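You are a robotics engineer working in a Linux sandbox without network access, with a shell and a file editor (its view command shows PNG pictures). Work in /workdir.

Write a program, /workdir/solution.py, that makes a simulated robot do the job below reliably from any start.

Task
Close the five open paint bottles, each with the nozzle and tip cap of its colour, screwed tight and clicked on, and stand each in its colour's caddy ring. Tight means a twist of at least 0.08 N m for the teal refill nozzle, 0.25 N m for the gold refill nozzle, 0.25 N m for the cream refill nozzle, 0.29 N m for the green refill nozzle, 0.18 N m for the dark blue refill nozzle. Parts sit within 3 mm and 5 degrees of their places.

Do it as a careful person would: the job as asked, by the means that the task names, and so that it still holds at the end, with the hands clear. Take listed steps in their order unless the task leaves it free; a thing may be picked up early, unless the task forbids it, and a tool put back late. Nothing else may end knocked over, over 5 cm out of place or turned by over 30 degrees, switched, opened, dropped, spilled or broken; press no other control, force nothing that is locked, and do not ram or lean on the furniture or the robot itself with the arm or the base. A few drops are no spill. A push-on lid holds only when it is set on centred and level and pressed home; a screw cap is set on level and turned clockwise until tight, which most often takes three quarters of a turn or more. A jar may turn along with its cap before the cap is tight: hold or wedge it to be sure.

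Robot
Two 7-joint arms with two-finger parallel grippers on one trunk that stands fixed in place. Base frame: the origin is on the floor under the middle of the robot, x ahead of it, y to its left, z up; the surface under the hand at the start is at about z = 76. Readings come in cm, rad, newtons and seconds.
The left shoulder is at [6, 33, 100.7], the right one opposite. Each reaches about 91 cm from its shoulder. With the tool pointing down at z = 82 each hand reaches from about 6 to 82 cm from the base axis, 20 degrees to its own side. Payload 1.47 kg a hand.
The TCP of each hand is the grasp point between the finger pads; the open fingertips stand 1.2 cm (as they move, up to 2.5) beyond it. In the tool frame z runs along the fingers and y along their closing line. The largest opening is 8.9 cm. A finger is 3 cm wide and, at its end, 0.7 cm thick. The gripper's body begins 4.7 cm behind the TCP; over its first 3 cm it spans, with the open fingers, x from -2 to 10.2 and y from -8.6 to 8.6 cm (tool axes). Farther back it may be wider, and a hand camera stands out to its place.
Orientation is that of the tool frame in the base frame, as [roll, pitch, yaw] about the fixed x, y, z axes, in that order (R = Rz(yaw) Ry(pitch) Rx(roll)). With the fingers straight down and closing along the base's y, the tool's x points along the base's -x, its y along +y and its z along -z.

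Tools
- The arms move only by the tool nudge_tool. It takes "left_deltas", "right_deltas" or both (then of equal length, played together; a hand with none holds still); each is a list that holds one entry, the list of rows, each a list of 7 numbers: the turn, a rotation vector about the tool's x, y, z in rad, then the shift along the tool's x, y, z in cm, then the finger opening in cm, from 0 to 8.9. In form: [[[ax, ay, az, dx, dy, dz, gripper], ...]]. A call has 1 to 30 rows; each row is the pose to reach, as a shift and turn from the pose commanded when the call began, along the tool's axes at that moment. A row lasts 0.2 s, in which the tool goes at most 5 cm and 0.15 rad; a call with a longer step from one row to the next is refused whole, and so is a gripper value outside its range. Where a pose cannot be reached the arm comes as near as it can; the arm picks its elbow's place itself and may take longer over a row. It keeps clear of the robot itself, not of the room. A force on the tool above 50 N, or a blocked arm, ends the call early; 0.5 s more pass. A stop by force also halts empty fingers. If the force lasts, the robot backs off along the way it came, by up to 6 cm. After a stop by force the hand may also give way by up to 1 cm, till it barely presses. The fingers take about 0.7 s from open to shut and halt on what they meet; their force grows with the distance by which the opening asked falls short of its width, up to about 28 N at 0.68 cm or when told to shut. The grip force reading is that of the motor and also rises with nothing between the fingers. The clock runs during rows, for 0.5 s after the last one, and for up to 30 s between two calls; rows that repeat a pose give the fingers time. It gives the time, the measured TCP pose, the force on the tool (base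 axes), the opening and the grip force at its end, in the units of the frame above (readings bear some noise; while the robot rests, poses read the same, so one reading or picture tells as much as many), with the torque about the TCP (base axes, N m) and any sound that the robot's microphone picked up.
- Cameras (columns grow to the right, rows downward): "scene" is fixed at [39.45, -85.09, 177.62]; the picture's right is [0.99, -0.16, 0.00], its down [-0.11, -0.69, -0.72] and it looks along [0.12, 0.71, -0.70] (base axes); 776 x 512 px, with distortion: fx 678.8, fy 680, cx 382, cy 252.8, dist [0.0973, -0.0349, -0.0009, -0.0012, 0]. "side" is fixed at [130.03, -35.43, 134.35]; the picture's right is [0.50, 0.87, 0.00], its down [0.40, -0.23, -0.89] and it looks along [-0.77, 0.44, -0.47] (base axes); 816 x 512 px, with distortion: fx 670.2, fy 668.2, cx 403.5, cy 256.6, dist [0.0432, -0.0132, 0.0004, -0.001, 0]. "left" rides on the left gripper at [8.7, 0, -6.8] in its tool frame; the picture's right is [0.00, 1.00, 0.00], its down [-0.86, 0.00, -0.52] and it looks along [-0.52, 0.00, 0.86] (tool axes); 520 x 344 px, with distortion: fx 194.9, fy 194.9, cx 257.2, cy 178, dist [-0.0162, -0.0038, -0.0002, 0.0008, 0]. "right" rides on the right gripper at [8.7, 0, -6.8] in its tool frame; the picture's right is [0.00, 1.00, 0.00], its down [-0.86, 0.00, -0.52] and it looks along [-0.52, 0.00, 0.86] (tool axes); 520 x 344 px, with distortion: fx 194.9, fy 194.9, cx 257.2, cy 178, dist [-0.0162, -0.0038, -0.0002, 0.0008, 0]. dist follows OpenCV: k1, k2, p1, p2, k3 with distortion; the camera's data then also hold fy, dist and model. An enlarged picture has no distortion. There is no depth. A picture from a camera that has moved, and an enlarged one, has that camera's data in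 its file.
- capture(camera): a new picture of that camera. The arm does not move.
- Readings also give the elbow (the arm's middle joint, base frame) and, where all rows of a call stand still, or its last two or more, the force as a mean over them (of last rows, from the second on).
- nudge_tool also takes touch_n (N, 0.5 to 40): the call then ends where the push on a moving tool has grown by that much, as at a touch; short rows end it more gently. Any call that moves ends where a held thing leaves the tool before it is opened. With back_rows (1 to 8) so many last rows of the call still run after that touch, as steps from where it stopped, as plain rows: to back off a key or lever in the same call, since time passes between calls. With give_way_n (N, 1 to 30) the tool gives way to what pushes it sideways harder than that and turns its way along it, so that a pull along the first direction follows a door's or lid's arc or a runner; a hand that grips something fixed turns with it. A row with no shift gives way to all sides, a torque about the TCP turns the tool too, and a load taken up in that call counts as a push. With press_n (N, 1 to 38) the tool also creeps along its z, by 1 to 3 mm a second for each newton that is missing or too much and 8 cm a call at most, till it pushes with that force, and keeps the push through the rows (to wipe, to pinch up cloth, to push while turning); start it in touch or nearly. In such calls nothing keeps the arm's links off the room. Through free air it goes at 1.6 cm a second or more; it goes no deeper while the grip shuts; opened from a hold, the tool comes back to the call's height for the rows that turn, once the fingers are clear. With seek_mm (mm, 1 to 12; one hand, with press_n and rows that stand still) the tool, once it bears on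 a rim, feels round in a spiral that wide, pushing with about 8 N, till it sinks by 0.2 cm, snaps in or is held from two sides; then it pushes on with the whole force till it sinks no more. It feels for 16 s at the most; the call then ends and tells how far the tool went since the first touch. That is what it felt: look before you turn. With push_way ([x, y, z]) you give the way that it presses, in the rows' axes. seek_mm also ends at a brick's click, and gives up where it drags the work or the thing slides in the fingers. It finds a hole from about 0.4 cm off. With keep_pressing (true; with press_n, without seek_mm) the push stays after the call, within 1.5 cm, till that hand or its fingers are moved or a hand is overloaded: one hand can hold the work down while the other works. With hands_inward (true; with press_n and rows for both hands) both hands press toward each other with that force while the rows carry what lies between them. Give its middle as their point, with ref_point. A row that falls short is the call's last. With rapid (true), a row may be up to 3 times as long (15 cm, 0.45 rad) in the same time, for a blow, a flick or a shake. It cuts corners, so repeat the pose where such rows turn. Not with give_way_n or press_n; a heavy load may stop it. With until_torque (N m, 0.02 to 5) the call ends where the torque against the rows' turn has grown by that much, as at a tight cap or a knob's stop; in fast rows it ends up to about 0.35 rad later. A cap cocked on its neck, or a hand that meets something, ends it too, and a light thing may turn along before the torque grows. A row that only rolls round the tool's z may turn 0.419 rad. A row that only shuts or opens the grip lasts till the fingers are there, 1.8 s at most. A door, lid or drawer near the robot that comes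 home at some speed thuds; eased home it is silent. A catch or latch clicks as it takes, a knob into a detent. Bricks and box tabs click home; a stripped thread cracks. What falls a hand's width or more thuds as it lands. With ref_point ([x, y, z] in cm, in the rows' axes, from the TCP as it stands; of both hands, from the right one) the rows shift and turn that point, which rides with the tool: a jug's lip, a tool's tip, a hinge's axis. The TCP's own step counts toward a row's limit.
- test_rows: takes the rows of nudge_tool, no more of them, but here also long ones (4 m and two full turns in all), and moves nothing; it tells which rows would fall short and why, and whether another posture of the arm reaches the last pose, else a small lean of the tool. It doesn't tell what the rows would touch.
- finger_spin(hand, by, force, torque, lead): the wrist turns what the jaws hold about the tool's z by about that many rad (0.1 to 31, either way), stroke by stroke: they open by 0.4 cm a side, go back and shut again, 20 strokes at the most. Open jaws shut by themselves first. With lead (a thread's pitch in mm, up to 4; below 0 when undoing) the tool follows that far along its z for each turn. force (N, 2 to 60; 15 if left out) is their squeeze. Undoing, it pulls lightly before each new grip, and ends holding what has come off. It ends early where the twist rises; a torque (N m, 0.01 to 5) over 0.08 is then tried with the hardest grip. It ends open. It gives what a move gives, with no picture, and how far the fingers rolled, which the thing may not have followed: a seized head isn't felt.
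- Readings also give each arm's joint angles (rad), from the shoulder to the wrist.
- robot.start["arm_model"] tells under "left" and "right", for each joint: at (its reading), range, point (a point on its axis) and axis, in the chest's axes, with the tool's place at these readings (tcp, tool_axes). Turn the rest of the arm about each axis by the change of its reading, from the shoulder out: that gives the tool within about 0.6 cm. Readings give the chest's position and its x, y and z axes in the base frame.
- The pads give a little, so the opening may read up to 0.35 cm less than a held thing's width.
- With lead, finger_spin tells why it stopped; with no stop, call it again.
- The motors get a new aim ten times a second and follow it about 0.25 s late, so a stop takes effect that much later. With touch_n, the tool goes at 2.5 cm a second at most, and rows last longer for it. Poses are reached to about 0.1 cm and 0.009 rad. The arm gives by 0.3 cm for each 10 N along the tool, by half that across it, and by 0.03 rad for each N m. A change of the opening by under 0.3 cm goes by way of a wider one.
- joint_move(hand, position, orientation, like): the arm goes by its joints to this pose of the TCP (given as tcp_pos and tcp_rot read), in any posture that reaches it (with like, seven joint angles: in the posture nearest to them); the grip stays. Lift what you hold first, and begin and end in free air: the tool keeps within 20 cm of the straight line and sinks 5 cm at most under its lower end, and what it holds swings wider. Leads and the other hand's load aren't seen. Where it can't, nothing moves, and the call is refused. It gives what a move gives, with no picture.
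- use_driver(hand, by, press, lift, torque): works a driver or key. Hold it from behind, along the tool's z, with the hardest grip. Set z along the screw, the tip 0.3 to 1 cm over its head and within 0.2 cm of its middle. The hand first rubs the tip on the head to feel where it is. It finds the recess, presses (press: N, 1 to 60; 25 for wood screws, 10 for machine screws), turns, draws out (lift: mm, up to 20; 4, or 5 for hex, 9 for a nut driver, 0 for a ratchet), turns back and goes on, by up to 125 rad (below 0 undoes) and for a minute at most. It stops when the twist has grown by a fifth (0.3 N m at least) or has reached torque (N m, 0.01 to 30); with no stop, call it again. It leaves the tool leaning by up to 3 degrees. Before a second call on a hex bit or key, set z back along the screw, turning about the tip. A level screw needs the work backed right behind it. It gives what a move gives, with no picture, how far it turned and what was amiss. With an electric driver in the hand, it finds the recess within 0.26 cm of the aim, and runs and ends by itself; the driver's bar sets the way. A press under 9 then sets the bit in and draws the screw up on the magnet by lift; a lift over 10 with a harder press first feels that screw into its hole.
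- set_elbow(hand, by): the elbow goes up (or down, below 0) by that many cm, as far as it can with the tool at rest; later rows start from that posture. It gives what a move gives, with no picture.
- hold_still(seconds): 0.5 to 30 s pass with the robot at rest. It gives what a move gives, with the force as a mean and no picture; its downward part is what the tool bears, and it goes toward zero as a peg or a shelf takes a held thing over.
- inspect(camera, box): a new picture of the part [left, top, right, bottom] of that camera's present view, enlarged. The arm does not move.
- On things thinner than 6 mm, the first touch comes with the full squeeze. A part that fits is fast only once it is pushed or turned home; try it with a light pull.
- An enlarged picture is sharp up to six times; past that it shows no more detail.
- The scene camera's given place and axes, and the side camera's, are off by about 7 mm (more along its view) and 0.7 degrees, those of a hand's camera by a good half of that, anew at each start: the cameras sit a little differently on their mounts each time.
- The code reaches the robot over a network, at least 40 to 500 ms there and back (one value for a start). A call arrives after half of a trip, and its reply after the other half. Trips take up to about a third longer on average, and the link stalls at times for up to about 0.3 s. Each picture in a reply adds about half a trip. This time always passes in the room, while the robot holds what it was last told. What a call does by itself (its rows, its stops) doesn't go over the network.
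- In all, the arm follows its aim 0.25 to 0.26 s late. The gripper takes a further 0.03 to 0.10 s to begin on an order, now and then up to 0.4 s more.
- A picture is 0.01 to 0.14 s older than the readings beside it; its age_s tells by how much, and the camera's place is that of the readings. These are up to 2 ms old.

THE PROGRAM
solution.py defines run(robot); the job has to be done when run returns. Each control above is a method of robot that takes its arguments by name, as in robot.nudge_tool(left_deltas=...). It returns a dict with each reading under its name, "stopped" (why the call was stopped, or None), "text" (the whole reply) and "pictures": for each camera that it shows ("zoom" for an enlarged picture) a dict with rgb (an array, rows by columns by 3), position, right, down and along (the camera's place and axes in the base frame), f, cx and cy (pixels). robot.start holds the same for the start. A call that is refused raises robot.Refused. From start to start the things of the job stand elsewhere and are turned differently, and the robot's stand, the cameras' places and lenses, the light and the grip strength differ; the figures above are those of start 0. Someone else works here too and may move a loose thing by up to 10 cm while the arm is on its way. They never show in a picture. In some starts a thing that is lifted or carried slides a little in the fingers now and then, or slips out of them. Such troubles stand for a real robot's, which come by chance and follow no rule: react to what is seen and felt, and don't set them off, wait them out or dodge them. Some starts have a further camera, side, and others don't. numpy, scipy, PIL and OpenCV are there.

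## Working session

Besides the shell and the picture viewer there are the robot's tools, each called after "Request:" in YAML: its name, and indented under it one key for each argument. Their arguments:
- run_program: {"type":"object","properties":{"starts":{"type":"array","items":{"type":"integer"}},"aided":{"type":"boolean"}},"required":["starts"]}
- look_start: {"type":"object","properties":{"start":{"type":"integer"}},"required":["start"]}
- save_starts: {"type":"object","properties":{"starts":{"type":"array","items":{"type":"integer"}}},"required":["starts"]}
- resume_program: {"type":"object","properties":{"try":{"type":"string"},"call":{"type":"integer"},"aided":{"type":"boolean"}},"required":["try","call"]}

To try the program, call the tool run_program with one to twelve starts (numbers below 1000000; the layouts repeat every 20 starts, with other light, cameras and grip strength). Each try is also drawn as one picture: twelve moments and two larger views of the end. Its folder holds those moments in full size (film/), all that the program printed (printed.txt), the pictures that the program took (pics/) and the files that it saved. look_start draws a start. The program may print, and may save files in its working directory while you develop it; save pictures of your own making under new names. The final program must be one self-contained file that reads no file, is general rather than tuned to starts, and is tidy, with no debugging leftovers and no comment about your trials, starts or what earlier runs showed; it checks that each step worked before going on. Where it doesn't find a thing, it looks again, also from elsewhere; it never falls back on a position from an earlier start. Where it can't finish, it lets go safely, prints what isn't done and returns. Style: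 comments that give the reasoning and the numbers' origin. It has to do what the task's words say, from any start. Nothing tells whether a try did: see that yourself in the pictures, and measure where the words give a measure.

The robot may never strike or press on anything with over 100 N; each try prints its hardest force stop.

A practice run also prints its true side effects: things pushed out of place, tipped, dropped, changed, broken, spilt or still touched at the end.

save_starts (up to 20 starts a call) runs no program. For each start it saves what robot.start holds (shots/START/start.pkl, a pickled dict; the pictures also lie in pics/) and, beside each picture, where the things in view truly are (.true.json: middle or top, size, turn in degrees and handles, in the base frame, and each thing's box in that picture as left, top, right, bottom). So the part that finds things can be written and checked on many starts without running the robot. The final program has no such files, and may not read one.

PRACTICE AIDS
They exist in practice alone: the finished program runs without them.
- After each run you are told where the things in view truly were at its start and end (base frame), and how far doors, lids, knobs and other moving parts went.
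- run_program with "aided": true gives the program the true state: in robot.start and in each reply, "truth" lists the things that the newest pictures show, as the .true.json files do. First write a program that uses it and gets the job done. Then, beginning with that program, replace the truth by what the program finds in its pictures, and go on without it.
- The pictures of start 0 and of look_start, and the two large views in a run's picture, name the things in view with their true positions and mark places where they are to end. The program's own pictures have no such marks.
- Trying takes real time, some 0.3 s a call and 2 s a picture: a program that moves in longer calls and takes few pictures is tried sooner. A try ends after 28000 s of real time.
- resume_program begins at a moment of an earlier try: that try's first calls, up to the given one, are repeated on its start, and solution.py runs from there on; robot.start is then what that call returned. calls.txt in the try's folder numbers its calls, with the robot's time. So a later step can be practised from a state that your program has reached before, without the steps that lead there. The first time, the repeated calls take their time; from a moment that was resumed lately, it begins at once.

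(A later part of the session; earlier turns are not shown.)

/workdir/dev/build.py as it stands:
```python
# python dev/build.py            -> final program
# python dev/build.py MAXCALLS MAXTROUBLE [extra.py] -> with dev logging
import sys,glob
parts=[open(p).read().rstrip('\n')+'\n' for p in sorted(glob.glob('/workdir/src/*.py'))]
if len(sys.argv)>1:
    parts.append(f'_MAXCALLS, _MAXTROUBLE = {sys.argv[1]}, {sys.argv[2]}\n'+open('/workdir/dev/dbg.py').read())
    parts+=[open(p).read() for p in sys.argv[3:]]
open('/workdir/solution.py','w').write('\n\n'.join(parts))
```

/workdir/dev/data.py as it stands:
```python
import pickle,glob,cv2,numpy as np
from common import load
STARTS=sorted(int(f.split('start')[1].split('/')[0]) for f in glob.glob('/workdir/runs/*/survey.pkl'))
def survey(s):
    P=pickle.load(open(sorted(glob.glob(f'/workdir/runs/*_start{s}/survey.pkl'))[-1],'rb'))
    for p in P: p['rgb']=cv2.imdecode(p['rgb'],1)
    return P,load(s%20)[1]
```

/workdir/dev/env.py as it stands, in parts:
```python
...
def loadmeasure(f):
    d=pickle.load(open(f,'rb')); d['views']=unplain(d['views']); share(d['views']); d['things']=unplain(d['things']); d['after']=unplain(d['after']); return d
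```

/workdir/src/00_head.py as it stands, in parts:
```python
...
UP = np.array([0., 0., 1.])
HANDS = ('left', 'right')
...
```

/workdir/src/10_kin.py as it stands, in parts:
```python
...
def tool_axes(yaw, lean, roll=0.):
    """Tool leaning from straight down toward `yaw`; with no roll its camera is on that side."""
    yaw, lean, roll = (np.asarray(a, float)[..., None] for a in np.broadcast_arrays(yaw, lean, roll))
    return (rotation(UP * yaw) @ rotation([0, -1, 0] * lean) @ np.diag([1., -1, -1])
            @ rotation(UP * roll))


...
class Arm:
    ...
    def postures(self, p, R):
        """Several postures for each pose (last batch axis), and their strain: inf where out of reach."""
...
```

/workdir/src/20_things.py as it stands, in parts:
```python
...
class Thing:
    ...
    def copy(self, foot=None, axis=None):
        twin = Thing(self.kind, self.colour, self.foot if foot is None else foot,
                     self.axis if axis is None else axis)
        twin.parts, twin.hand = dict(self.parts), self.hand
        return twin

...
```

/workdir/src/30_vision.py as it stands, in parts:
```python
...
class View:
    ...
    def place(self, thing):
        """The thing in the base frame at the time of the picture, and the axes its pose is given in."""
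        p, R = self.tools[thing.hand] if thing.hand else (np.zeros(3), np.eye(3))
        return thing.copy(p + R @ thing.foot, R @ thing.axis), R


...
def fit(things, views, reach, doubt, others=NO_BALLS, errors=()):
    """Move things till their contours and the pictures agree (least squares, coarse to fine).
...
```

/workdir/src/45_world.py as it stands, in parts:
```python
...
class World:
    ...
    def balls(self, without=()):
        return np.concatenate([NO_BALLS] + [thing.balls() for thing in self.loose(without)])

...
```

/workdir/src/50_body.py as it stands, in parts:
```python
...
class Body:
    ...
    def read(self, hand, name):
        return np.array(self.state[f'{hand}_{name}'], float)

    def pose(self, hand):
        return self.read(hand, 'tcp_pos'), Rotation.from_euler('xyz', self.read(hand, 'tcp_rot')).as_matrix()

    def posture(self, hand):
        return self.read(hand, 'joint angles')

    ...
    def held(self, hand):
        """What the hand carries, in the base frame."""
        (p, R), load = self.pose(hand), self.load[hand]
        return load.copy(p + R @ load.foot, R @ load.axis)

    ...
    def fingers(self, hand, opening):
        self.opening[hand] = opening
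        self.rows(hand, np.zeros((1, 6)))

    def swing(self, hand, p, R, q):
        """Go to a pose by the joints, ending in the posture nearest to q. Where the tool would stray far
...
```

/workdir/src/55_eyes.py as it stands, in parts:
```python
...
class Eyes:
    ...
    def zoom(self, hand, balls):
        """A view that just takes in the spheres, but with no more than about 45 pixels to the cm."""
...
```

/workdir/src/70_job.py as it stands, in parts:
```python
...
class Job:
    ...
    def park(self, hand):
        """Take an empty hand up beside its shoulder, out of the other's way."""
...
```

```bash
cd /workdir; sed -n '/> do /,$p' runs/011_start11/log.txt | sed '/> survey/,$d' | cut -c1-230
```

```text
> do dark blue (246)
 > fit_on dark blue nozzle (247)
  > take dark blue nozzle (247)
   > clasp dark blue nozzle (247)
    #84 t132 nudge r 1r [0.   0.   0.   0.   0.   0.   4.26]  -> [ 23.99 -43.95 111.99] F [-0.1, 0.0, -0.6] T 0.0 g 4.32 q7 -0.176  
    #85 t137 nudge r 17r [ -0.17   0.23   1.25  33.79 -13.02  25.28   4.26]  -> [ 60.13 -41.54  86.69] F [0.3, 0.9, 0.0] T 0.02 g 4.32 q7 1.824  
    M1 dark blue nozzle moved [-0.05  0.22  0.  ] turn 0.0 rate [array([0.45, 1.  ])] err [-0.15  0.01  0.01] tilt 0.0/0 age 0
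    #87 t138 nudge r 2r [ 0.   -0.   -0.   -0.35  0.01  0.79  4.26]  -> [ 60.09 -41.32  85.81] F [0.0, 0.2, 0.1] T 0.0 g 4.32 q7 1.838  
    #88 t142 nudge r 13r [ 0.   -0.   -0.    0.09 -0.03  6.7   4.26] {'touch_n': 4} -> [ 60.15 -43.14  79.42] F [-0.6, 1.3, -0.8] T -0.03 g 4.32 q7 1.894  
    #89 t144 nudge r 2r [ 0.   -0.    0.   -0.01 -0.    0.26  4.26]  -> [ 60.18 -43.31  79.18] F [0.4, -0.1, 0.0] T 0.02 g 4.32 q7 1.894  
    #90 t145 nudge r 2r [-0.   -0.    0.   -0.09  0.02  0.06  4.26]  -> [ 60.07 -43.23  79.05] F [-0.9, -0.7, -0.1] T -0.01 g 4.32 q7 1.901  
    #91 t146 nudge r 2r [-0.    0.   -0.   -0.   -0.06 -0.02  4.26]  -> [ 60.17 -43.15  79.07] F [-0.6, 0.0, 0.2] T -0.03 g 4.32 q7 1.906  
    #92 t147 nudge r 1r [0. 0. 0. 0. 0. 0. 0.]  -> [ 60.21 -43.17  79.08] F [0.2, -0.4, 0.1] T -0.01 g 2.46 q7 1.904  
    grasp right cost 2.1 lean 15 dip 15 h 3.1
   #93 t149 nudge r 5r [ 0.    0.    0.    0.31 -0.   -1.16  0.  ]  -> [ 60.2  -43.18  80.35] F [0.5, -0.1, -0.2] T -0.02 g 2.46 q7 1.885  
   > back_out right (274)
    #94 t151 nudge r 5r [ 0.  0.  0.  0.  0. -3.  0.] {'touch_n': 8} -> [ 60.2  -42.43  83.21] F [0.0, 0.1, -0.6] T -0.02 g 2.46 q7 1.857  
   M2 dark blue nozzle moved [-0.08  0.05 -0.01] turn 3.9 rate [array([0.53, 0.92])] err [-0.06  0.03  0.03] tilt 3.9/0 age 0
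   grasp right cost 2.1 lean 15 dip 15 h 3.1
  > carry right dark blue nozzle 2.7 4.26 (277)
   #96 t157 nudge r 19r [  0.46   0.05  -1.51 -44.33   5.73 -23.28   0.  ]  -> [53.56  6.27 94.26] F [-0.6, 0.4, -0.1] T -0.02 g 2.46 q7 1.175  
  > watch left (283)
   #97 t163 nudge l 24r [-0.78 -0.62 -1.67 14.15 32.65 13.52  8.9 ]  -> [47.08 16.93 98.5 ] F [0.2, 0.3, -0.1] T -0.04 g 8.87 q7 1.29  
  > line_up right (290)
   M3 dark blue nozzle moved [-0.04  0.02 -0.1 ] turn 3.2 rate [array([0.43, 0.93]), array([0.08, 0.62])] err [-0.12 -0.07  0.11] tilt 2.9/4 age 0
   M3 dark blue bottle moved [-0.04 -0.12 -0.05] turn 0.0 rate [array([0.19, 0.83]), array([0.54, 0.75])] err [-0.16 -0.05 -0.01] tilt 0.0/0 age 0
   #100 t166 nudge r 5r [ 0.   -0.05  0.   -0.38  0.08  1.79  0.  ]  -> [53.71  6.23 92.45] F [-0.4, 0.5, -0.2] T -0.05 g 2.46 q7 1.155  
   #101 t167 nudge r 2r [-0.   -0.    0.    0.01 -0.    0.11  0.  ]  -> [53.74  6.25 92.38] F [-0.2, -1.4, 0.4] T -0.02 g 2.46 q7 1.147  
   #102 t168 nudge r 2r [-0.    0.    0.    0.    0.01  0.05  0.  ]  -> [53.74  6.25 92.26] F [-0.9, -0.7, 0.5] T 0.0 g 2.46 q7 1.154  
   #103 t169 nudge r 2r [ 0.   -0.    0.    0.03  0.01 -0.03  0.  ]  -> [53.81  6.19 92.28] F [-0.2, 0.1, -1.2] T 0.02 g 2.46 q7 1.152  
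   #104 t171 nudge r 2r [ 0.   -0.    0.   -0.03 -0.04 -0.03  0.  ]  -> [53.77  6.21 92.43] F [-0.3, 0.0, -0.1] T 0.01 g 2.46 q7 1.15  
   #105 t172 nudge r 2r [-0.01 -0.   -0.   -0.03 -0.02  0.08  0.  ]  -> [53.78  6.21 92.28] F [-0.3, 0.7, -0.6] T -0.01 g 2.46 q7 1.152  
   M4 dark blue nozzle moved [ 0.02  0.   -0.01] turn 0.5 rate [array([0.39, 0.92]), array([0.05, 0.6 ])] err [-0.12 -0.08  0.09] tilt 0.6/1 age 0
   M4 dark blue bottle moved [-0.    0.02 -0.03] turn 0.1 rate [array([0.06, 0.58]), array([0.44, 0.68])] err [-0.16 -0.03 -0.04] tilt 0.1/0 age 0
   #108 t174 nudge r 2r [ 0.   -0.01  0.   -0.02 -0.04  0.    0.  ]  -> [53.71  6.27 92.28] F [0.3, -0.4, -0.5] T -0.02 g 2.46 q7 1.148  
   #109 t175 nudge r 2r [-0.   -0.    0.    0.03  0.    0.02  0.  ]  -> [53.81  6.19 92.29] F [0.1, 0.4, 0.2] T 0.0 g 2.46 q7 1.15  
   #110 t176 nudge r 2r [ 0.    0.   -0.01 -0.04 -0.06  0.01  0.  ]  -> [53.67  6.31 92.27] F [0.3, 0.7, -0.4] T 0.01 g 2.46 q7 1.148  
   #111 t178 nudge r 2r [-0.   -0.   -0.    0.06  0.03  0.02  0.  ]  -> [53.76  6.31 92.28] F [-0.9, 0.1, -0.6] T 0.02 g 2.46 q7 1.143  
   M5 dark blue nozzle moved [-0.    0.01 -0.02] turn 0.7 rate [array([0.38, 0.92]), array([0.05, 0.61])] err [-0.16 -0.09  0.12] tilt 0.4/0 age 0
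   M5 dark blue bottle moved [ 0.09 -0.09 -0.1 ] turn 0.1 rate [array([0.07, 0.7 ]), array([0.4 , 0.68])] err [-0.07 -0.12 -0.14] tilt 0.2/0 age 0
   #114 t180 nudge r 2r [-0.   -0.01 -0.    0.06  0.1   0.12  0.  ]  -> [53.9  6.2 92.2] F [1.5, 0.1, 0.7] T 0.03 g 2.46 q7 1.138  
   #115 t181 nudge r 2r [-0.   -0.   -0.   -0.02  0.02  0.04  0.  ]  -> [53.87  6.23 92.07] F [-0.6, 0.8, 0.3] T 0.01 g 2.46 q7 1.133  
   #116 t182 nudge r 2r [-0.    0.   -0.    0.02  0.04 -0.05  0.  ]  -> [53.89  6.25 92.2 ] F [-0.3, -0.5, -0.1] T 0.0 g 2.46 q7 1.131  
   #117 t184 nudge r 2r [-0.    0.   -0.   -0.02  0.05  0.04  0.  ]  -> [53.89  6.1  92.18] F [0.1, -0.6, 0.2] T 0.02 g 2.46 q7 1.129  
   #118 t185 nudge r 2r [-0.    0.   -0.   -0.01 -0.06  0.03  0.  ]  -> [53.97  6.15 92.08] F [-0.6, 0.3, 0.3] T 0.04 g 2.46 q7 1.131  
   M6 dark blue nozzle moved [-0.04 -0.01  0.05] turn 0.2 rate [array([0.37, 0.93]), array([0.07, 0.63])] err [-0.19 -0.14  0.07] tilt 0.5/1 age 0
   M6 dark blue bottle moved [-0.1   0.09  0.03] turn 0.0 rate [array([0.06, 0.57]), array([0.4 , 0.67])] err [-0.17 -0.03 -0.1 ] tilt 0.2/0 age 0
   #121 t187 nudge r 2r [-0.    0.   -0.   -0.09 -0.08 -0.14  0.  ]  -> [53.84  6.27 92.19] F [0.4, 0.0, -0.9] T 0.01 g 2.46 q7 1.136  
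   #122 t188 nudge r 2r [ 0.   -0.    0.   -0.02  0.01 -0.04  0.  ]  -> [53.75  6.25 92.25] F [0.0, -0.1, -0.7] T 0.04 g 2.46 q7 1.136  
   #123 t190 nudge r 2r [-0.01 -0.   -0.    0.04 -0.    0.02  0.  ]  -> [53.77  6.22 92.22] F [-0.1, -0.9, -0.1] T -0.02 g 2.46 q7 1.136  
   #124 t191 nudge r 2r [ 0.   -0.    0.    0.03 -0.03 -0.    0.  ]  -> [53.76  6.24 92.23] F [0.0, 0.6, 0.3] T 0.02 g 2.46 q7 1.136  
   #125 t192 nudge r 2r [ 0.   -0.    0.    0.03 -0.01  0.01  0.  ]  -> [53.86  6.3  92.25] F [0.0, 0.3, -0.1] T 0.02 g 2.46 q7 1.134  
  #126 t195 nudge r 15r [ 0.    0.    0.   -0.43 -0.    1.64  0.  ] {'touch_n': 3} -> [53.88  6.28 91.42] F [0.8, 0.0, 0.8] T 0.0 g 2.46 q7 1.143 stopped in row 10 (right hand): the force on the tool changed by as much as was aske
  > let_go right 4.26 (329)
   #127 t196 nudge r 1r [0.   0.   0.   0.   0.   0.   4.26]  -> [53.87  6.28 91.42] F [0.9, 1.5, -0.1] T -0.02 g 4.22 q7 1.143  
  > back_out right (330)
   #128 t199 nudge r 7r [ 0.    0.    0.    0.    0.   -4.5   4.26] {'touch_n': 8} -> [52.75  6.29 95.81] F [0.0, -0.4, 0.0] T -0.01 g 4.22 q7 1.101  
  M7 dark blue nozzle moved [0.04 0.04 0.15] turn 0.0 rate [array([0.4, 1. ]), array([0.55, 0.99])] err [-0.11 -0.09  0.07] tilt 0.1/0 age 0
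  M7 dark blue bottle moved [ 0.05  0.04 -0.02] turn 0.1 rate [array([0.18, 0.64]), array([0.32, 0.32])] err [-0.12 -0.1  -0.13] tilt 0.1/0 age 0
  > park right (334)
   #131 t202 nudge r 5r [ 0.    0.    0.   -6.51  6.21 -6.05  4.26]  -> [45.08 -0.24 99.93] F [0.4, -0.3, 0.3] T -0.03 g 4.22 q7 0.801  
   #132 t207 nudge r 19r [ -0.04  -0.26   0.32 -18.4   43.19 -17.36   4.26]  -> [ 24.13 -44.02 112.22] F [-0.4, 1.1, -0.4] T 0.0 g 4.22 q7 -0.112  
  > park left (340)
   #133 t209 nudge l 5r [ 0.    0.    0.    3.91 -6.25 -6.92  8.9 ]  -> [37.76 20.68 99.97] F [0.2, -0.7, 0.4] T -0.02 g 8.87 q7 1.379  
   #134 t214 nudge l 24r [  0.78   0.62   1.67   8.29  -0.17 -28.44   8.9 ]  -> [ 24.06  43.94 112.04] F [-1.1, -0.5, 0.3] T 0.01 g 8.87 q7 -0.087  
 > screw dark blue bottle dark blue nozzle (345)
  > clasp dark blue bottle (345)
   #135 t216 nudge l 1r [0.   0.   0.   0.   0.   0.   6.88]  -> [ 24.07  43.93 112.03] F [0.8, -0.1, 0.9] T -0.02 g 6.86 q7 -0.091  
   #136 t221 nudge l 20r [-0.69 -1.04 -1.02 12.46 30.72 17.98  6.88]  -> [45.03 18.23 94.08] F [0.8, 0.2, 0.1] T -0.04 g 6.86 q7 0.696  
   #137 t223 nudge l 6r [-0.   -0.   -0.    4.61  9.57  4.65  6.88]  -> [54.27 14.75 88.05] F [0.6, -0.6, 0.5] T -0.07 g 6.86 q7 0.698  
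   M8 dark blue bottle moved [ 0.06 -0.26 -0.02] turn 0.1 rate [array([0.45, 0.92])] err [-0.06 -0.36 -0.15] tilt 0.1/0 age 0
   M8 dark blue nozzle moved [0.02 0.47 0.02] turn 0.0 rate [array([0.71, 0.48])] err [-0.09  0.38  0.1 ] tilt 0.1/0 age 0
   #139 t225 nudge l 2r [ 0.   -0.   -0.   -0.13  0.09  1.34  6.88]  -> [54.18 13.41 87.67] F [-1.0, -0.6, 0.5] T 0.0 g 6.86 q7 0.696  
   #140 t229 nudge l 13r [0.   0.   0.   0.06 0.03 6.66 6.88] {'touch_n': 4} -> [53.55  7.27 85.13] F [-0.1, -0.1, -0.6] T -0.01 g 6.86 q7 0.667  
   #141 t230 nudge l 2r [-0.   -0.   -0.   -0.02  0.02  0.21  6.88]  -> [53.57  7.05 85.01] F [-0.1, 0.6, -0.5] T -0.04 g 6.86 q7 0.667  
   #142 t232 nudge l 1r [0. 0. 0. 0. 0. 0. 0.]  -> [53.59  7.08 85.02] F [0.2, 0.9, 0.4] T 0.01 g 4.34 q7 0.667  
   grasp left cost 1.5 lean -68 dip 68 h 8.4
  #143 t233 nudge r 1r [0.   0.   0.   0.   0.   0.   4.26]  -> [ 24.18 -43.99 112.19] F [0.9, -0.7, 0.6] T 0.0 g 4.22 q7 -0.11  
  #144 t239 nudge r 23r [ -0.     0.    -0.82  13.12 -57.03  14.93   4.26]  -> [53.35  6.7  97.07] F [1.5, 0.1, 0.5] T -0.01 g 4.22 q7 0.361  
  #146 t242 nudge r 9r [-0.   -0.   -2.81 -0.   -0.   -0.    4.26]  -> [53.38  6.69 97.13] F [-0.2, -0.3, -0.5] T 0.02 g 4.22 q7 -2.281  
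  M9 dark blue nozzle moved [ 0.04 -0.47  0.  ] turn 0.4 rate [array([0.37, 1.  ]), array([0.37, 1.  ])] err [-0.04 -0.09 -0.  ] tilt 0.5/0 age 0
  M9 dark blue bottle moved [0.02 0.26 0.03] turn 0.2 rate [array([0.35, 0.38]), array([0.27, 0.38])] err [-0.04 -0.1  -0.12] tilt 0.1/0 age 0
  #148 t246 nudge r 11r [ 0.    0.    0.    0.04 -0.47  5.64  4.26] {'touch_n': 4} -> [53.44  6.2  91.47] F [0.2, 0.2, -0.7] T 0.01 g 4.22 q7 -2.239  
  #149 t247 nudge r 2r [ 0.   -0.   -0.   -0.    0.01  0.21  4.26]  -> [53.45  6.21 91.24] F [-1.0, -0.1, -0.6] T 0.01 g 4.22 q7 -2.238  
  #150 t249 nudge r 1r [0. 0. 0. 0. 0. 0. 0.]  -> [53.45  6.23 91.27] F [-0.6, 0.2, 0.8] T 0.01 g 2.5 q7 -2.238  
  #151 t254 nudge r 19r [0.   0.   4.54 0.   0.   0.   0.  ] {'press_n': 4, 'until_torque': 0.06} -> [53.55  6.16 91.06] F [1.7, 1.0, 1.2] T 0.01 g 2.5 q7 1.97  
  #152 t255 nudge r 1r [0.   0.   0.   0.   0.   0.   3.66]  -> [53.44  6.22 90.81] F [0.0, 0.5, -0.2] T -0.01 g 3.68 q7 1.977  
  #153 t258 nudge r 13r [-0.   -0.   -4.43 -0.   -0.   -0.    3.66]  -> [53.43  6.19 90.8 ] F [0.1, 0.2, -0.4] T 0.0 g 3.68 q7 -2.171  
  #154 t260 nudge r 1r [0. 0. 0. 0. 0. 0. 0.]  -> [53.45  6.24 90.83] F [-0.7, 0.5, 0.3] T 0.01 g 2.49 q7 -2.168  
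  #155 t265 nudge r 18r [0.   0.   4.47 0.   0.   0.   0.  ] {'press_n': 4, 'until_torque': 0.06} -> [53.54  6.18 90.62] F [0.2, -0.3, -0.4] T -0.07 g 2.49 q7 1.984 stopped in row 18 (right hand): the torque grew by the amount ask
  > tighten right 0.18 0.02 (410)
   #156 t266 nudge r 2r [0.   0.   0.05 0.   0.   0.   0.  ]  -> [53.53  6.2  90.62] F [0.3, 1.0, 0.6] T 0.1 g 2.49 q7 2.025  
   #157 t267 nudge r 2r [0.   0.   0.05 0.   0.   0.   0.  ]  -> [53.53  6.2  90.62] F [-0.5, 1.2, -0.4] T 0.11 g 2.49 q7 2.066  
   #158 t269 nudge r 2r [0.   0.   0.05 0.   0.   0.   0.  ]  -> [53.53  6.2  90.61] F [-0.5, 0.2, 0.6] T 0.18 g 2.49 q7 2.115  
   #159 t270 nudge r 2r [0.   0.   0.05 0.   0.   0.   0.  ]  -> [53.51  6.21 90.61] F [-0.2, -0.5, -0.4] T 0.19 g 2.49 q7 2.157  
   #160 t271 nudge r 2r [0.   0.   0.05 0.   0.   0.   0.  ]  -> [53.51  6.21 90.61] F [-0.1, 0.3, 1.1] T 0.28 g 2.49 q7 2.206  
   #161 t272 nudge r 2r [0.   0.   0.05 0.   0.   0.   0.  ]  -> [53.51  6.2  90.61] F [0.4, -0.1, -1.6] T 0.27 g 2.49 q7 2.253  
   #162 t274 nudge r 2r [0.   0.   0.05 0.   0.   0.   0.  ]  -> [53.5   6.21 90.6 ] F [0.7, -0.1, -0.3] T 0.29 g 2.49 q7 2.297  
   #163 t275 nudge r 2r [0.   0.   0.05 0.   0.   0.   0.  ]  -> [53.52  6.19 90.6 ] F [-0.8, -0.3, 0.1] T 0.35 g 2.49 q7 2.342  
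   #164 t276 nudge r 2r [0.   0.   0.05 0.   0.   0.   0.  ]  -> [53.52  6.18 90.6 ] F [-1.4, 1.3, 0.8] T 0.33 g 2.49 q7 2.389  
  #165 t278 nudge r 1r [0.   0.   0.   0.   0.   0.   3.66]  -> [53.53  6.17 90.6 ] F [-1.0, 0.4, -0.9] T 0.0 g 3.67 q7 2.398  
  #166 t279 nudge r 4r [ 0.    0.    0.   -0.   -0.   -6.    3.66]  -> [53.53  6.13 96.66] F [0.1, -0.4, -0.4] T 0.0 g 3.67 q7 2.393  
  #168 t282 nudge r 7r [-0.   -0.   -2.2  -0.   -0.   -0.    3.66]  -> [53.49  6.14 96.61] F [0.2, -0.4, 0.6] T -0.02 g 3.67 q7 0.295  
  M10 dark blue nozzle moved [-0.12 -0.09 -0.03] turn 0.1 rate [array([0.27, 1.  ]), array([0.36, 1.  ])] err [-0.15 -0.19 -0.12] tilt 0.5/0 age 0
  M10 dark blue bottle moved [-0.09 -0.05  0.05] turn 0.6 rate [array([0.24, 0.55]), array([0.29, 0.5 ])] err [-0.14 -0.16 -0.07] tilt 0.6/0 age 0
  > park right (439)
   #170 t288 nudge r 23r [  0.    -0.     0.82 -50.36  29.09 -15.44   3.66]  -> [ 23.94 -43.99 111.87] F [0.5, -0.3, -0.1] T -0.01 g 3.67 q7 -0.003  
   #171 t290 joint r   -> [ 24.01 -44.01 111.94] F [-0.4, 0.4, -0.2] T 0.0 g 3.67 q7 -0.175  
  > let_go left 6.880000000000001 (449)
   #172 t291 nudge l 1r [0.   0.   0.   0.   0.   0.   6.88]  -> [53.59  7.09 85.02] F [-0.2, 0.8, 0.0] T 0.01 g 6.84 q7 0.667  
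  > back_out left (451)
   #173 t294 nudge l 9r [ 0.    0.    0.   -3.36 -0.01 -4.97  6.88] {'touch_n': 8} -> [53.93 10.43 89.93] F [0.5, 0.6, -0.4] T -0.02 g 6.84 q7 0.747  
  > park left (454)
   #174 t299 nudge l 20r [  0.69   1.04   1.02  -9.09 -33.27 -36.34   6.88]  -> [ 23.97  44.14 111.96] F [0.1, -0.1, -0.2] T 0.0 g 6.84 q7 -0.059  
 > fit_on dark blue cap (458)
  > take dark blue cap (462)
   > clasp dark blue cap (462)
    #175 t304 nudge l 1r [0.   0.   0.   0.   0.   0.   2.92]  -> [ 23.98  44.13 111.95] F [-0.3, -0.4, 0.4] T -0.03 g 2.94 q7 -0.058  
    #176 t308 joint l   -> [34.94  3.03 94.01] F [0.2, 1.2, 0.8] T -0.01 g 2.94 q7 -2.147  
    #177 t310 nudge l 6r [-0.    0.   -0.   -3.43 -9.4   6.51  2.92]  -> [41.93 -4.2  87.53] F [0.1, -0.6, 0.3] T 0.04 g 2.94 q7 -1.6  
    M11 dark blue cap moved [0.01 0.08 0.  ] turn 0.0 rate [array([0.45, 1.  ])] err [-0.15  0.12  0.04] tilt 0.0/0 age 0
    #179 t311 nudge l 2r [-0.   -0.01  0.   -0.03  0.1   1.01  2.92]  -> [41.93 -4.09 86.55] F [-0.1, -0.1, -0.4] T 0.0 g 2.94 q7 -1.592  
    #180 t315 nudge l 13r [-0.   -0.    0.   -0.01  0.01  6.73  2.92] {'touch_n': 4} -> [41.89 -4.05 79.81] F [-0.1, -0.5, 0.4] T -0.01 g 2.94 q7 -1.499  
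    #181 t316 nudge l 2r [ 0.    0.    0.   -0.   -0.04  0.21  2.92]  -> [41.89 -4.08 79.59] F [0.0, -0.1, -0.6] T 0.01 g 2.94 q7 -1.497  
    #182 t318 nudge l 1r [0. 0. 0. 0. 0. 0. 0.]  -> [41.9  -4.08 79.6 ] F [-0.5, 0.2, -0.6] T -0.01 g 1.24 q7 -1.497  
    grasp left cost 1.5 lean 0 dip 0 h 2.7
   #183 t320 nudge l 5r [ 0.   0.   0.  -0.   0.  -1.2  0. ]  -> [41.9  -4.   80.85] F [0.1, -0.7, 0.4] T 0.01 g 1.24 q7 -1.515  
   > back_out left (483)
    #184 t322 nudge l 5r [ 0.  0.  0. -0. -0. -3.  0.] {'touch_n': 8} -> [41.87 -4.01 83.78] F [-0.4, 0.0, -0.9] T 0.0 g 1.24 q7 -1.553  
   M12 dark blue cap moved [-0.06  0.07  0.01] turn 19.3 rate [array([0.17, 0.76])] err [-0.07 -0.   -0.19] tilt 19.4/0 age 0
   TROUBLE the dark blue cap is not where it should be
> recover (489)
 > park right (489)
 > rescue left (489)
  > back_out left (489)
   #186 t324 nudge l 3r [ 0.   0.   0.  -0.  -0.  -1.5  0. ] {'touch_n': 8} -> [41.98 -4.08 85.23] F [0.3, -1.1, 0.3] T 0.0 g 1.24 q7 -1.573  
  > set_down left dark blue cap 3.04 (492)
   > carry left dark blue cap 2.5 3.04 (492)
    TROUBLE there is no way to carry the dark blue cap on
  > set_down left dark blue cap 3.04 (492)
   > carry left dark blue cap 2.5 3.04 (492)
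    TROUBLE there is no way to carry the dark blue cap on
  > set_down left dark blue cap 3.04 (492)
   > carry left dark blue cap 2.5 3.04 (492)
    TROUBLE there is no way to carry the dark blue cap on
  > set_down left dark blue cap 3.04 (492)
   > carry left dark blue cap 2.5 3.04 (492)
    TROUBLE there is no way to carry the dark blue cap on
  > set_down left dark blue cap 3.04 (492)
   > carry left dark blue cap 2.5 3.04 (492)
    TROUBLE there is no way to carry the dark blue cap on
  > set_down left dark blue cap 3.04 (492)
   > carry left dark blue cap 2.5 3.04 (492)
    TROUBLE there is no way to carry the dark blue cap on
  > set_down left dark blue cap 3.04 (492)
   > carry left dark blue cap 2.5 3.04 (492)
    TROUBLE there is no way to carry the dark blue cap on
  > set_down left dark blue cap 3.04 (492)
   > carry left dark blue cap 2.5 3.04 (492)
    TROUBLE there is no way to carry the dark blue cap on
  > set_down left dark blue cap 3.04 (492)
   > carry left dark blue cap 2.5 3.04 (492)
    TROUBLE there is no way to carry the dark blue cap on
  > set_down left dark blue cap 3.04 (492)
   > carry left dark blue cap 2.5 3.04 (492)
    TROUBLE there is no way to carry the dark blue cap on
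  > set_down left dark blue cap 3.04 (492)
   > carry left dark blue cap 2.5 3.04 (492)
    TROUBLE there is no way to carry the dark blue cap on
  > set_down left dark blue cap 3.04 (492)
   > carry left dark blue cap 2.5 3.04 (492)
    TROUBLE there is no way to carry the dark blue cap on
  #187 t329 nudge l 21r [ 0.    0.    0.    0.02 -0.02  6.    0.  ] {'touch_n': 3} -> [41.94 -4.08 79.31] F [-0.1, 0.1, -0.3] T 0.0 g 1.24 q7 -1.497 stopped in row 21 (left hand): the force on the tool changed by as much as was as
  > let_go left 3.04 (500)
   #188 t331 nudge l 1r [0.   0.   0.   0.   0.   0.   3.04]  -> [41.94 -4.08 79.31] F [-0.4, 0.4, 0.4] T 0.03 g 3.04 q7 -1.497  
 > back_out left (502)
  #189 t333 nudge l 7r [ 0.    0.    0.    0.    0.   -4.5   3.04] {'touch_n': 8} -> [41.82 -4.1  83.84] F [0.1, 0.2, 0.7] T -0.01 g 3.04 q7 -1.557  
 > park left (505)
  #190 t336 nudge l 7r [  0.     0.     0.     3.37   9.44 -10.14   3.04]  -> [35.01  3.18 93.92] F [0.6, 0.3, 0.4] T -0.02 g 3.04 q7 -2.176  
  #191 t339 joint l   -> [ 23.94  44.   111.99] F [-0.2, 0.5, -0.4] T 0.02 g 3.04 q7 -0.173  
```

```bash
cd /workdir; cat > dev/mt.py <<'EOF'
# python dev/mt.py RUNDIR n1 n2 ... : tile measure overlays, 3 pictures a row
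import sys,cv2,numpy as np
ims=[]
for n in sys.argv[2:]:
    im=cv2.imread(f'/workdir/runs/{sys.argv[1]}/m/{int(n):03d}.jpg')
    for k in range(im.shape[1]//520):
        t=im[:,520*k:520*k+520].copy(); cv2.putText(t,n,(5,20),0,.7,(0,255,255),2); ims.append(t)
while len(ims)%3: ims.append(0*ims[0])
cv2.imwrite('/tmp/mt.png',np.vstack([np.hstack(ims[i:i+3]) for i in range(0,len(ims),3)]))
EOF
python dev/mt.py 011_start11 2 3 4 8 9 12
```

```text
(no output)
```

View /tmp/mt.png

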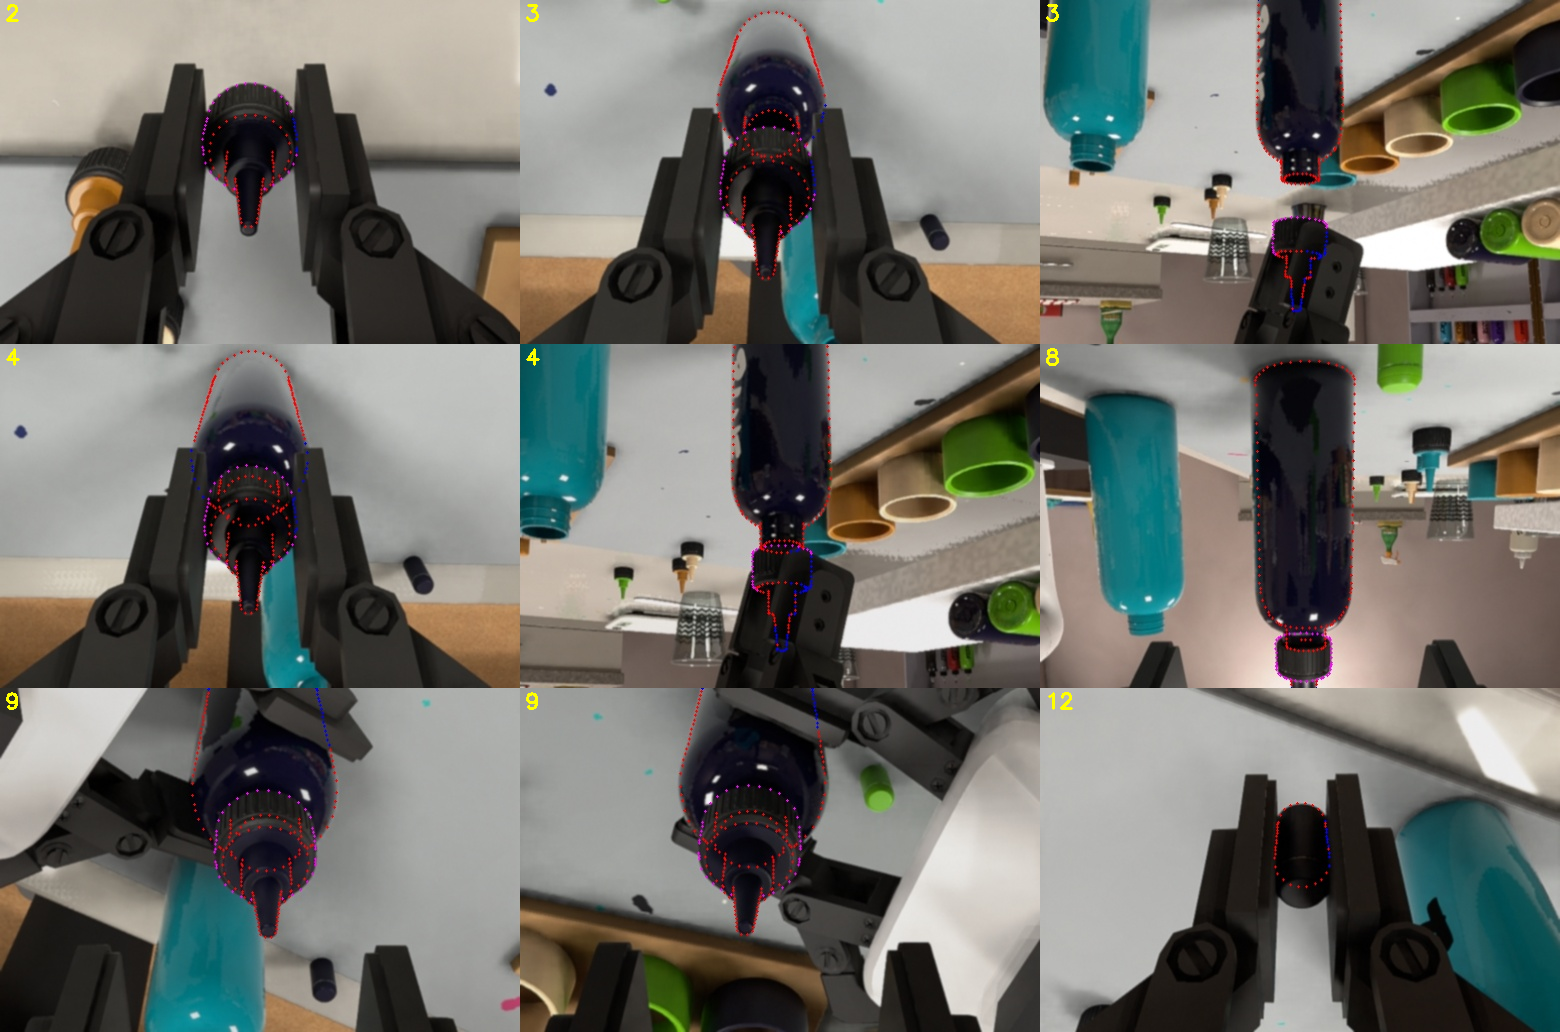

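```bash
cd /workdir; cat > dev/lg.sh <<'EOF'
#!/bin/bash
# short log: no moves, no survey
sed -n '/> do /,$p' /workdir/runs/$1/log.txt | grep -vE '^ *#|> park|> back_out|> let_go|^ {3,4}[a-z ]+(bottle|nozzle|cap|ring) (\[|LOST)' | sed 's/array//g; s/  */ /g' | cut -c1-170
EOF
chmod +x dev/lg.sh; dev/lg.sh 011_start0 | head -32;  dev/lg.sh 011_start9 | head -60
```

```text
> do teal (209)
 > fit_on teal nozzle (209)
 > take teal nozzle (211)
 > clasp teal nozzle (211)
 M1 teal nozzle moved [0.1 0.16 0. ] turn 0.0 rate [([0.69, 1. ])] err [-0.02 0.15 0.07] tilt 0.0/0 age 0
 grasp left cost 1.6 lean 0 dip 0 h 2.7
 M2 teal nozzle moved [-0.01 0.07 -0.19] turn 1.5 rate [([0.72, 0.89])] err [-0.02 0.01 0.07] tilt 1.8/2 age 0
 grasp left cost 1.6 lean 0 dip 0 h 2.7
 > carry left teal nozzle 2.7 4.26 (243)
 > watch right (248)
 > line_up left (254)
 M3 teal nozzle moved [-0.04 0.03 0.06] turn 0.2 rate [([0.62, 0.91]), ([0.68, 0.86])] err [0.04 0.1 0.02] tilt 0.3/1 age 0
 M3 teal bottle moved [ 0.07 -0.03 -0.1 ] turn 0.1 rate [([0.32, 0.93]), ([0.55, 0.53])] err [ 0.04 0.12 -0.06] tilt 0.1/0 age 0
 M4 teal nozzle moved [-0.07 0.03 0.07] turn 0.2 rate [([0.62, 0.91]), ([0.75, 0.79])] err [ 0.07 0.11 -0. ] tilt 0.2/1 age 0
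 M4 teal bottle moved [-0.08 -0. -0.02] turn 0.0 rate [([0.22, 0.8 ]), ([0.42, 0.45])] err [-0.04 0.12 -0.08] tilt 0.2/0 age 0
 M5 teal nozzle moved [ 0.02 -0. -0.03] turn 0.1 rate [([0.61, 0.91]), ([0.75, 0.8 ])] err [ 0.03 0.18 -0.03] tilt 0.3/1 age 0
 M5 teal bottle moved [ 0.13 0.08 -0.02] turn 0.0 rate [([0.22, 0.75]), ([0.43, 0.47])] err [ 0.08 0.2 -0.1 ] tilt 0.2/0 age 0
 M6 teal nozzle moved [0.01 0.02 0.01] turn 0.1 rate [([0.62, 0.91]), ([0.74, 0.78])] err [ 0.09 0.08 -0.04] tilt 0.3/1 age 0
 M6 teal bottle moved [-0.14 -0.08 -0.01] turn 0.1 rate [([0.25, 0.8 ]), ([0.41, 0.46])] err [-0.06 0.12 -0.11] tilt 0.3/0 age 0
 > line_up left (282)
 M7 teal nozzle moved [-0.03 0. 0.01] turn 0.3 rate [([0.59, 0.91]), ([0.78, 0.79])] err [ 0.07 0.18 -0.04] tilt 0.6/1 age 0
 M7 teal bottle moved [0.04 0.04 0.03] turn 0.1 rate [([0.29, 0.82]), ([0.5 , 0.51])] err [-0.02 0.16 -0.09] tilt 0.4/0 age 0
 M8 teal nozzle moved [0.01 0. 0.01] turn 0.5 rate [([0.59, 0.9 ]), ([0.71, 0.79])] err [ 0.14 0.13 -0.03] tilt 0.4/1 age 0
 M8 teal bottle moved [-0.04 -0.03 -0.03] turn 0.1 rate [([0.23, 0.81]), ([0.4 , 0.45])] err [-0.06 0.13 -0.11] tilt 0.4/0 age 0
 M9 teal nozzle moved [-0. 0. 0.03] turn 0.1 rate [([0.61, 0.9 ]), ([0.68, 0.82])] err [ 0.14 0.15 -0.04] tilt 0.5/1 age 0
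 M9 teal bottle moved [-0.04 -0. -0.01] turn 0.1 rate [([0.23, 0.82]), ([0.39, 0.46])] err [-0.1 0.12 -0.12] tilt 0.5/0 age 0
 M10 teal nozzle moved [-0.01 -0. -0.04] turn 0.0 rate [([0.61, 0.91]), ([0.78, 0.79])] err [0.06 0.16 0.01] tilt 0.5/1 age 0
 M10 teal bottle moved [ 0.08 0.04 -0.05] turn 0.1 rate [([0.2 , 0.79]), ([0.38, 0.45])] err [-0.01 0.16 -0.17] tilt 0.6/0 age 0
 M11 teal nozzle moved [-0.26 -0.03 0.38] turn 0.9 rate [([0.66, 1. ]), ([0.86, 1. ])] err [-0.1 0.07 0.24] tilt 1.2/0 age 0
 M11 teal bottle moved [-0.02 -0. -0.47] turn 0.1 rate [([0.18, 0.43]), ([0., 0.])] err [ 0.17 0.16 -0.64] tilt 0.7/0 age 0
 TROUBLE the teal nozzle does not sit right
> recover (337)
> do dark blue (246)
 > fit_on dark blue nozzle (246)
 > take dark blue nozzle (247)
 > clasp dark blue nozzle (247)
 M1 dark blue nozzle moved [ 0.13 0.22 -0.01] turn 0.0 rate [([0.64, 1. ])] err [0.23 0.14 0.08] tilt 0.0/0 age 0
 grasp right cost 1.9 lean -15 dip 15 h 3.1
 M2 dark blue nozzle moved [-0.17 0.12 0.03] turn 3.7 rate [([0.6 , 0.92])] err [ 0.28 -0.11 -0.07] tilt 3.8/1 age 0
 grasp right cost 1.9 lean -15 dip 15 h 3.1
 > carry right dark blue nozzle 2.7 4.26 (277)
 > watch left (282)
 > line_up right (289)
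 M3 dark blue nozzle moved [ 0.21 0.02 -0.24] turn 2.7 rate [([0.6 , 0.94]), ([0.29, 0.68])] err [-0.01 0.13 0.15] tilt 2.5/4 age 0
 M3 dark blue bottle moved [-0.14 0.18 0.08] turn 0.0 rate [([0.31, 0.89]), ([0.61, 0.53])] err [-0.05 0.12 0.08] tilt 0.0/0 age 0
 M4 dark blue nozzle moved [-0. 0.02 -0.06] turn 0.3 rate [([0.53, 0.93]), ([0.26, 0.69])] err [-0.11 0.16 0.17] tilt 0.7/1 age 0
 M4 dark blue bottle moved [-0.04 0.03 0.01] turn 0.0 rate [([0.25, 0.78]), ([0.41, 0.46])] err [-0.09 0.15 0.09] tilt 0.0/0 age 0
 M5 dark blue nozzle moved [-0.22 -0.13 0.12] turn 0.8 rate [([0.41, 1. ]), ([0.61, 1. ])] err [-0.11 0.21 0.24] tilt 0.8/0 age 0
 M5 dark blue bottle moved [-0.16 -0.2 -0.05] turn 0.0 rate [([0.26, 0.31]), ([0.23, 0.29])] err [-0.05 0.15 0.05] tilt 0.0/0 age 0
 > screw dark blue bottle dark blue nozzle (316)
 > clasp dark blue bottle (317)
 M6 dark blue bottle moved [-0.18 0.52 -0.09] turn 0.1 rate [([0.35, 0.94])] err [-0.23 0.67 -0.04] tilt 0.1/0 age 0
 M6 dark blue nozzle moved [-0.02 -0.17 0.01] turn 0.0 rate [([0.63, 0.48])] err [-0.13 0.04 0.25] tilt 0.8/0 age 0
 grasp right cost 1.5 lean -68 dip 68 h 8.4
 M7 dark blue nozzle moved [ 0.09 -0.09 0.05] turn 1.2 rate [([0.44, 1. ]), ([0.41, 1. ])] err [ 0.06 -0.15 0.2 ] tilt 0.6/0 age 0
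 M7 dark blue bottle moved [ 0.08 -0.33 -0.04] turn 0.6 rate [([0.12, 0.38]), ([0.2 , 0.42])] err [-0.05 0.34 -0.09] tilt 0.7/0 age 0
 TROUBLE the dark blue nozzle does not sit level
> recover (346)
> survey (366)
 LOCATE cpu 33 mounts [([ 0.6 , 0.15, -0.57, -0.11, -0.22, -0.31]), ([-0.31, 0.06, -0.02, -0. , 0.48, 0.05])]
> do teal (503)
 > fit_on teal nozzle (503)
 > take teal nozzle (504)
 > clasp teal nozzle (504)
 M8 teal nozzle moved [-0.02 -0.02 -0. ] turn 0.0 rate [([0.7, 1. ])] err [ 0.08 -0.04 0.11] tilt 0.0/0 age 0
 grasp left cost 1.7 lean 0 dip 0 h 2.7
 M9 teal nozzle moved [-0.14 0.04 0.11] turn 0.6 rate [([0.68, 0.91])] err [-0.07 -0.03 -0.08] tilt 0.7/0 age 0
 grasp left cost 1.7 lean 0 dip 0 h 2.7
 > carry left teal nozzle 2.7 4.26 (547)
 > watch right (554)
 > line_up left (564)
 M10 teal nozzle moved [ 0.03 0.03 -0.09] turn 0.8 rate [([0.64, 0.9 ]), ([0.05, 0.38])] err [ 0.08 -0.07 0.1 ] tilt 0.9/1 age 0
 M10 teal bottle moved [-0.07 -0.08 -0.04] turn 0.1 rate [([0.34, 0.89]), ([0.72, 0.73])] err [ 0.01 -0.13 -0.02] tilt 0.1/0 age 0
 M11 teal nozzle moved [-0. 0.01 -0.01] turn 0.1 rate [([0.68, 0.9 ]), ([0.04, 0.36])] err [ 0.01 -0.11 0.12] tilt 0.2/1 age 0
 M11 teal bottle moved [ 0.01 -0.02 -0. ] turn 0.1 rate [([0.23, 0.73]), ([0.78, 0.64])] err [ 0.02 -0.15 -0.02] tilt 0.2/0 age 0
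 M12 teal nozzle moved [0.1 0.17 0.23] turn 0.1 rate [([0.73, 1. ]), ([0.85, 1. ])] err [ 0.02 -0.06 0.23] tilt 0.2/0 age 0
 M12 teal bottle moved [-0.09 -0.01 -0.36] turn 0.0 rate [([0.86, 0.34]), ([0.04, 0.33])] err [-0.17 -0.26 -0.38] tilt 0.1/0 age 0
 TROUBLE the teal nozzle does not sit right
```

```bash
cd /workdir; cat > dev/t_noise.py <<'EOF'
exec(open('/workdir/dev/env.py').read())
import re
out=[]
for run,seqs in (('011_start0',[[4,5,6],[8,9,10]]),('011_start11',[[4,5,6]])):
    log=open(f'runs/{run}/log.txt').read()
    moves={int(m[1]):np.array(m[2].split(),float) for m in re.finditer(r'#(\d+) t\d+ nudge . \d+r \[([^\]]*)\]',log)}
    for seq in seqs:
        prev=None
        for n in seq:
            d=loadmeasure(f'runs/{run}/m/{n:03d}.pkl'); held,onto=d['after']; V=d['views']
            if prev is None: h0=held.copy(); o0=onto.copy()
            # own camera: where is the bottle in the reported frame; spotter: where is the nozzle
            for v in V: v.stance.value=np.zeros(6)
            o=o0.copy(); fit([o],[V[0]],.4,[.3,.3,.001,.001,.001,.001],np.r_[d['others'],V[0].place(h0)[0].balls()])
            p,R=V[0].tools[h0.hand]; h=V[1].place(h0)[0]; h.hand=None; rep=h.foot.copy()
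            fit([h],[V[1]],.4,[.3,.3,.3,.001,.001,.001],np.r_[d['others'],o.balls()])
            cur=(d['n'],rep,o.foot.copy(),h.foot.copy(),V[1].axes[:,0])
            if prev:
                cmd=sum(R@moves[k][3:6] for k in range(prev[0],d['n']) if k in moves); r=cur[4]
                print(run,n,'cmd',cmd,'read',cur[1]-prev[1],'own',(cur[1]-cur[2])-(prev[1]-prev[2]),'| along spotter right: cmd %.2f read %.2f own %.2f spot %.2f z %.2f'%(cmd@r,(cur[1]-prev[1])@r,((cur[1]-cur[2])-(prev[1]-prev[2]))@r,(cur[3]-prev[3])@r,(cur[3]-prev[3])[2]))
            prev=cur
EOF
export OMP_NUM_THREADS=1 OPENBLAS_NUM_THREADS=1; python dev/t_noise.py; grep -n "line_up" runs/011_start0/log.txt; sed -n '/> line_up/,/> let_go/p' runs/011_start0/log.txt | head -12 | cut -c1-150
```

```text
011_start0 5 cmd [-0.03  0.    0.01] read [-0.13 -0.02  0.04] own [-0.03  0.03  0.04] | along spotter right: cmd 0.02 read 0.05 own 0.04 spot 0.03 z 0.06
011_start0 6 cmd [ 0.12  0.07 -0.03] read [0.18 0.09 0.  ] own [ 0.04  0.02 -0.  ] | along spotter right: cmd 0.00 read -0.01 own -0.00 spot 0.01 z 0.01
011_start0 9 cmd [-0.03 -0.09 -0.04] read [-0.   -0.09  0.01] own [ 0.01 -0.09  0.01] | along spotter right: cmd -0.06 read -0.08 own -0.08 spot -0.08 z -0.01
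011_start0 10 cmd [-0.11  0.03  0.03] read [-0.19  0.02  0.01] own [-0.09  0.06  0.01] | along spotter right: cmd 0.08 read 0.11 own 0.09 spot 0.10 z 0.04
011_start11 5 cmd [ 0.04  0.07 -0.04] read [-0.06  0.1   0.01] own [-0.68  0.09  0.01] | along spotter right: cmd 0.07 read -0.00 own -0.54 spot -0.01 z 0.03
011_start11 6 cmd [ 0.08 -0.15 -0.17] read [ 0.17 -0.16 -0.19] own [ 0.67 -0.22 -0.19] | along spotter right: cmd -0.01 read 0.07 own 0.47 spot 0.07 z -0.22
85:  > line_up left (254)
107:  > line_up left (282)
238:  > line_up right (559)
  > line_up left (254)
   M3 teal nozzle moved [-0.04  0.03  0.06] turn 0.2 rate [array([0.62, 0.91]), array([0.68, 0.86])] err [0.04 0.1  0.02] tilt 0.3/1 age 0
   M3 teal bottle moved [ 0.07 -0.03 -0.1 ] turn 0.1 rate [array([0.32, 0.93]), array([0.55, 0.53])] err [ 0.04  0.12 -0.06] tilt 0.1/0 age 0
   #102 t170 nudge l 4r [-0.01 -0.   -0.   -0.07 -0.24  1.25  0.  ]  -> [56.06 22.08 92.17] F [0.1, 0.0, -0.8] T 0.01 g 2.46 q7 -2.485  
   #103 t171 nudge l 2r [ 0.    0.   -0.   -0.02  0.01  0.21  0.  ]  -> [56.05 22.06 91.9 ] F [-0.8, -1.0, -0.1] T 0.0 g 2.46 q7 -2.484  
   M4 teal nozzle moved [-0.07  0.03  0.07] turn 0.2 rate [array([0.62, 0.91]), array([0.75, 0.79])] err [ 0.07  0.11 -0.  ] tilt 0.2/1 age 0
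   M4 teal bottle moved [-0.08 -0.   -0.02] turn 0.0 rate [array([0.22, 0.8 ]), array([0.42, 0.45])] err [-0.04  0.12 -0.08] tilt 0.2/0 age 0
   #106 t173 nudge l 2r [ 0.   -0.    0.    0.09  0.01 -0.03  0.  ]  -> [55.95 21.95 91.91] F [-0.4, -0.1, 0.0] T 0.0 g 2.46 q7 -2.484  
   #107 t175 nudge l 2r [ 0.   -0.    0.   -0.01  0.07 -0.03  0.  ]  -> [55.85 22.12 92.01] F [0.5, -0.5, -0.4] T 0.0 g 2.46 q7 -2.489  
   #108 t176 nudge l 2r [ 0.    0.    0.   -0.05 -0.07  0.05  0.  ]  -> [55.92 22.04 91.94] F [-0.4, -0.3, -0.9] T -0.02 g 2.46 q7 -2.485  
   M5 teal nozzle moved [ 0.02 -0.   -0.03] turn 0.1 rate [array([0.61, 0.91]), array([0.75, 0.8 ])] err [ 0.03  0.18 -0.03] tilt 0.3/1 age 0
   M5 teal bottle moved [ 0.13  0.08 -0.02] turn 0.0 rate [array([0.22, 0.75]), array([0.43, 0.47])] err [ 0.08  0.2  -0.1 ] tilt 0.2/0 age 0
```

```bash
cd /workdir; cat > dev/x_noise.py <<'EOF'
def run(robot):
    job=Job(robot); b=job.body; E=job.eyes; out=[]; rng=np.random.default_rng(1)
    for h in HANDS: job.park(h)
    p=np.array([50,8,100.]); R=tool_axes(np.radians(90),0.); q,s=b.arms['left'].postures(p,R); b.swing('left',p,R,q[s.argmin()]); b.fingers('left',1.)
    R2=tool_axes(np.radians(90),np.radians(75),np.pi); p2=p+[0,0,-1]-20*R2[:,2]-R2@[8.7,0,0]+[0,0,2]; q,s=b.arms['right'].postures(p2,R2); b.swing('right',p2,R2,q[s.argmin()])
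    for k in range(46):
        size=[0,.03,.06,.1,.2,.05][k%6]*(k>0); d=np.r_[0,0,0,R.T@(size*rng.choice([-1,1],3)*[1,1,.5])]
        rows=[d] if k<24 else np.outer([.5,1,1],d)
        b.rows('left',rows); v=E.zoom('right',np.array([[*(p-UP*1.5),1.5]]))
        out.append(dict(cmd=R@d[3:],read=b.pose('left'),q=b.posture('left'),rgb=v.rgb,axes=v.axes,origin=v.origin,f=v.f,c=v.centre,other=b.pose('right')))
    pickle.dump(out,open('noise.pkl','wb'))
EOF
python dev/build.py 260 1 dev/x_noise.py
```

```text
(no output)
```

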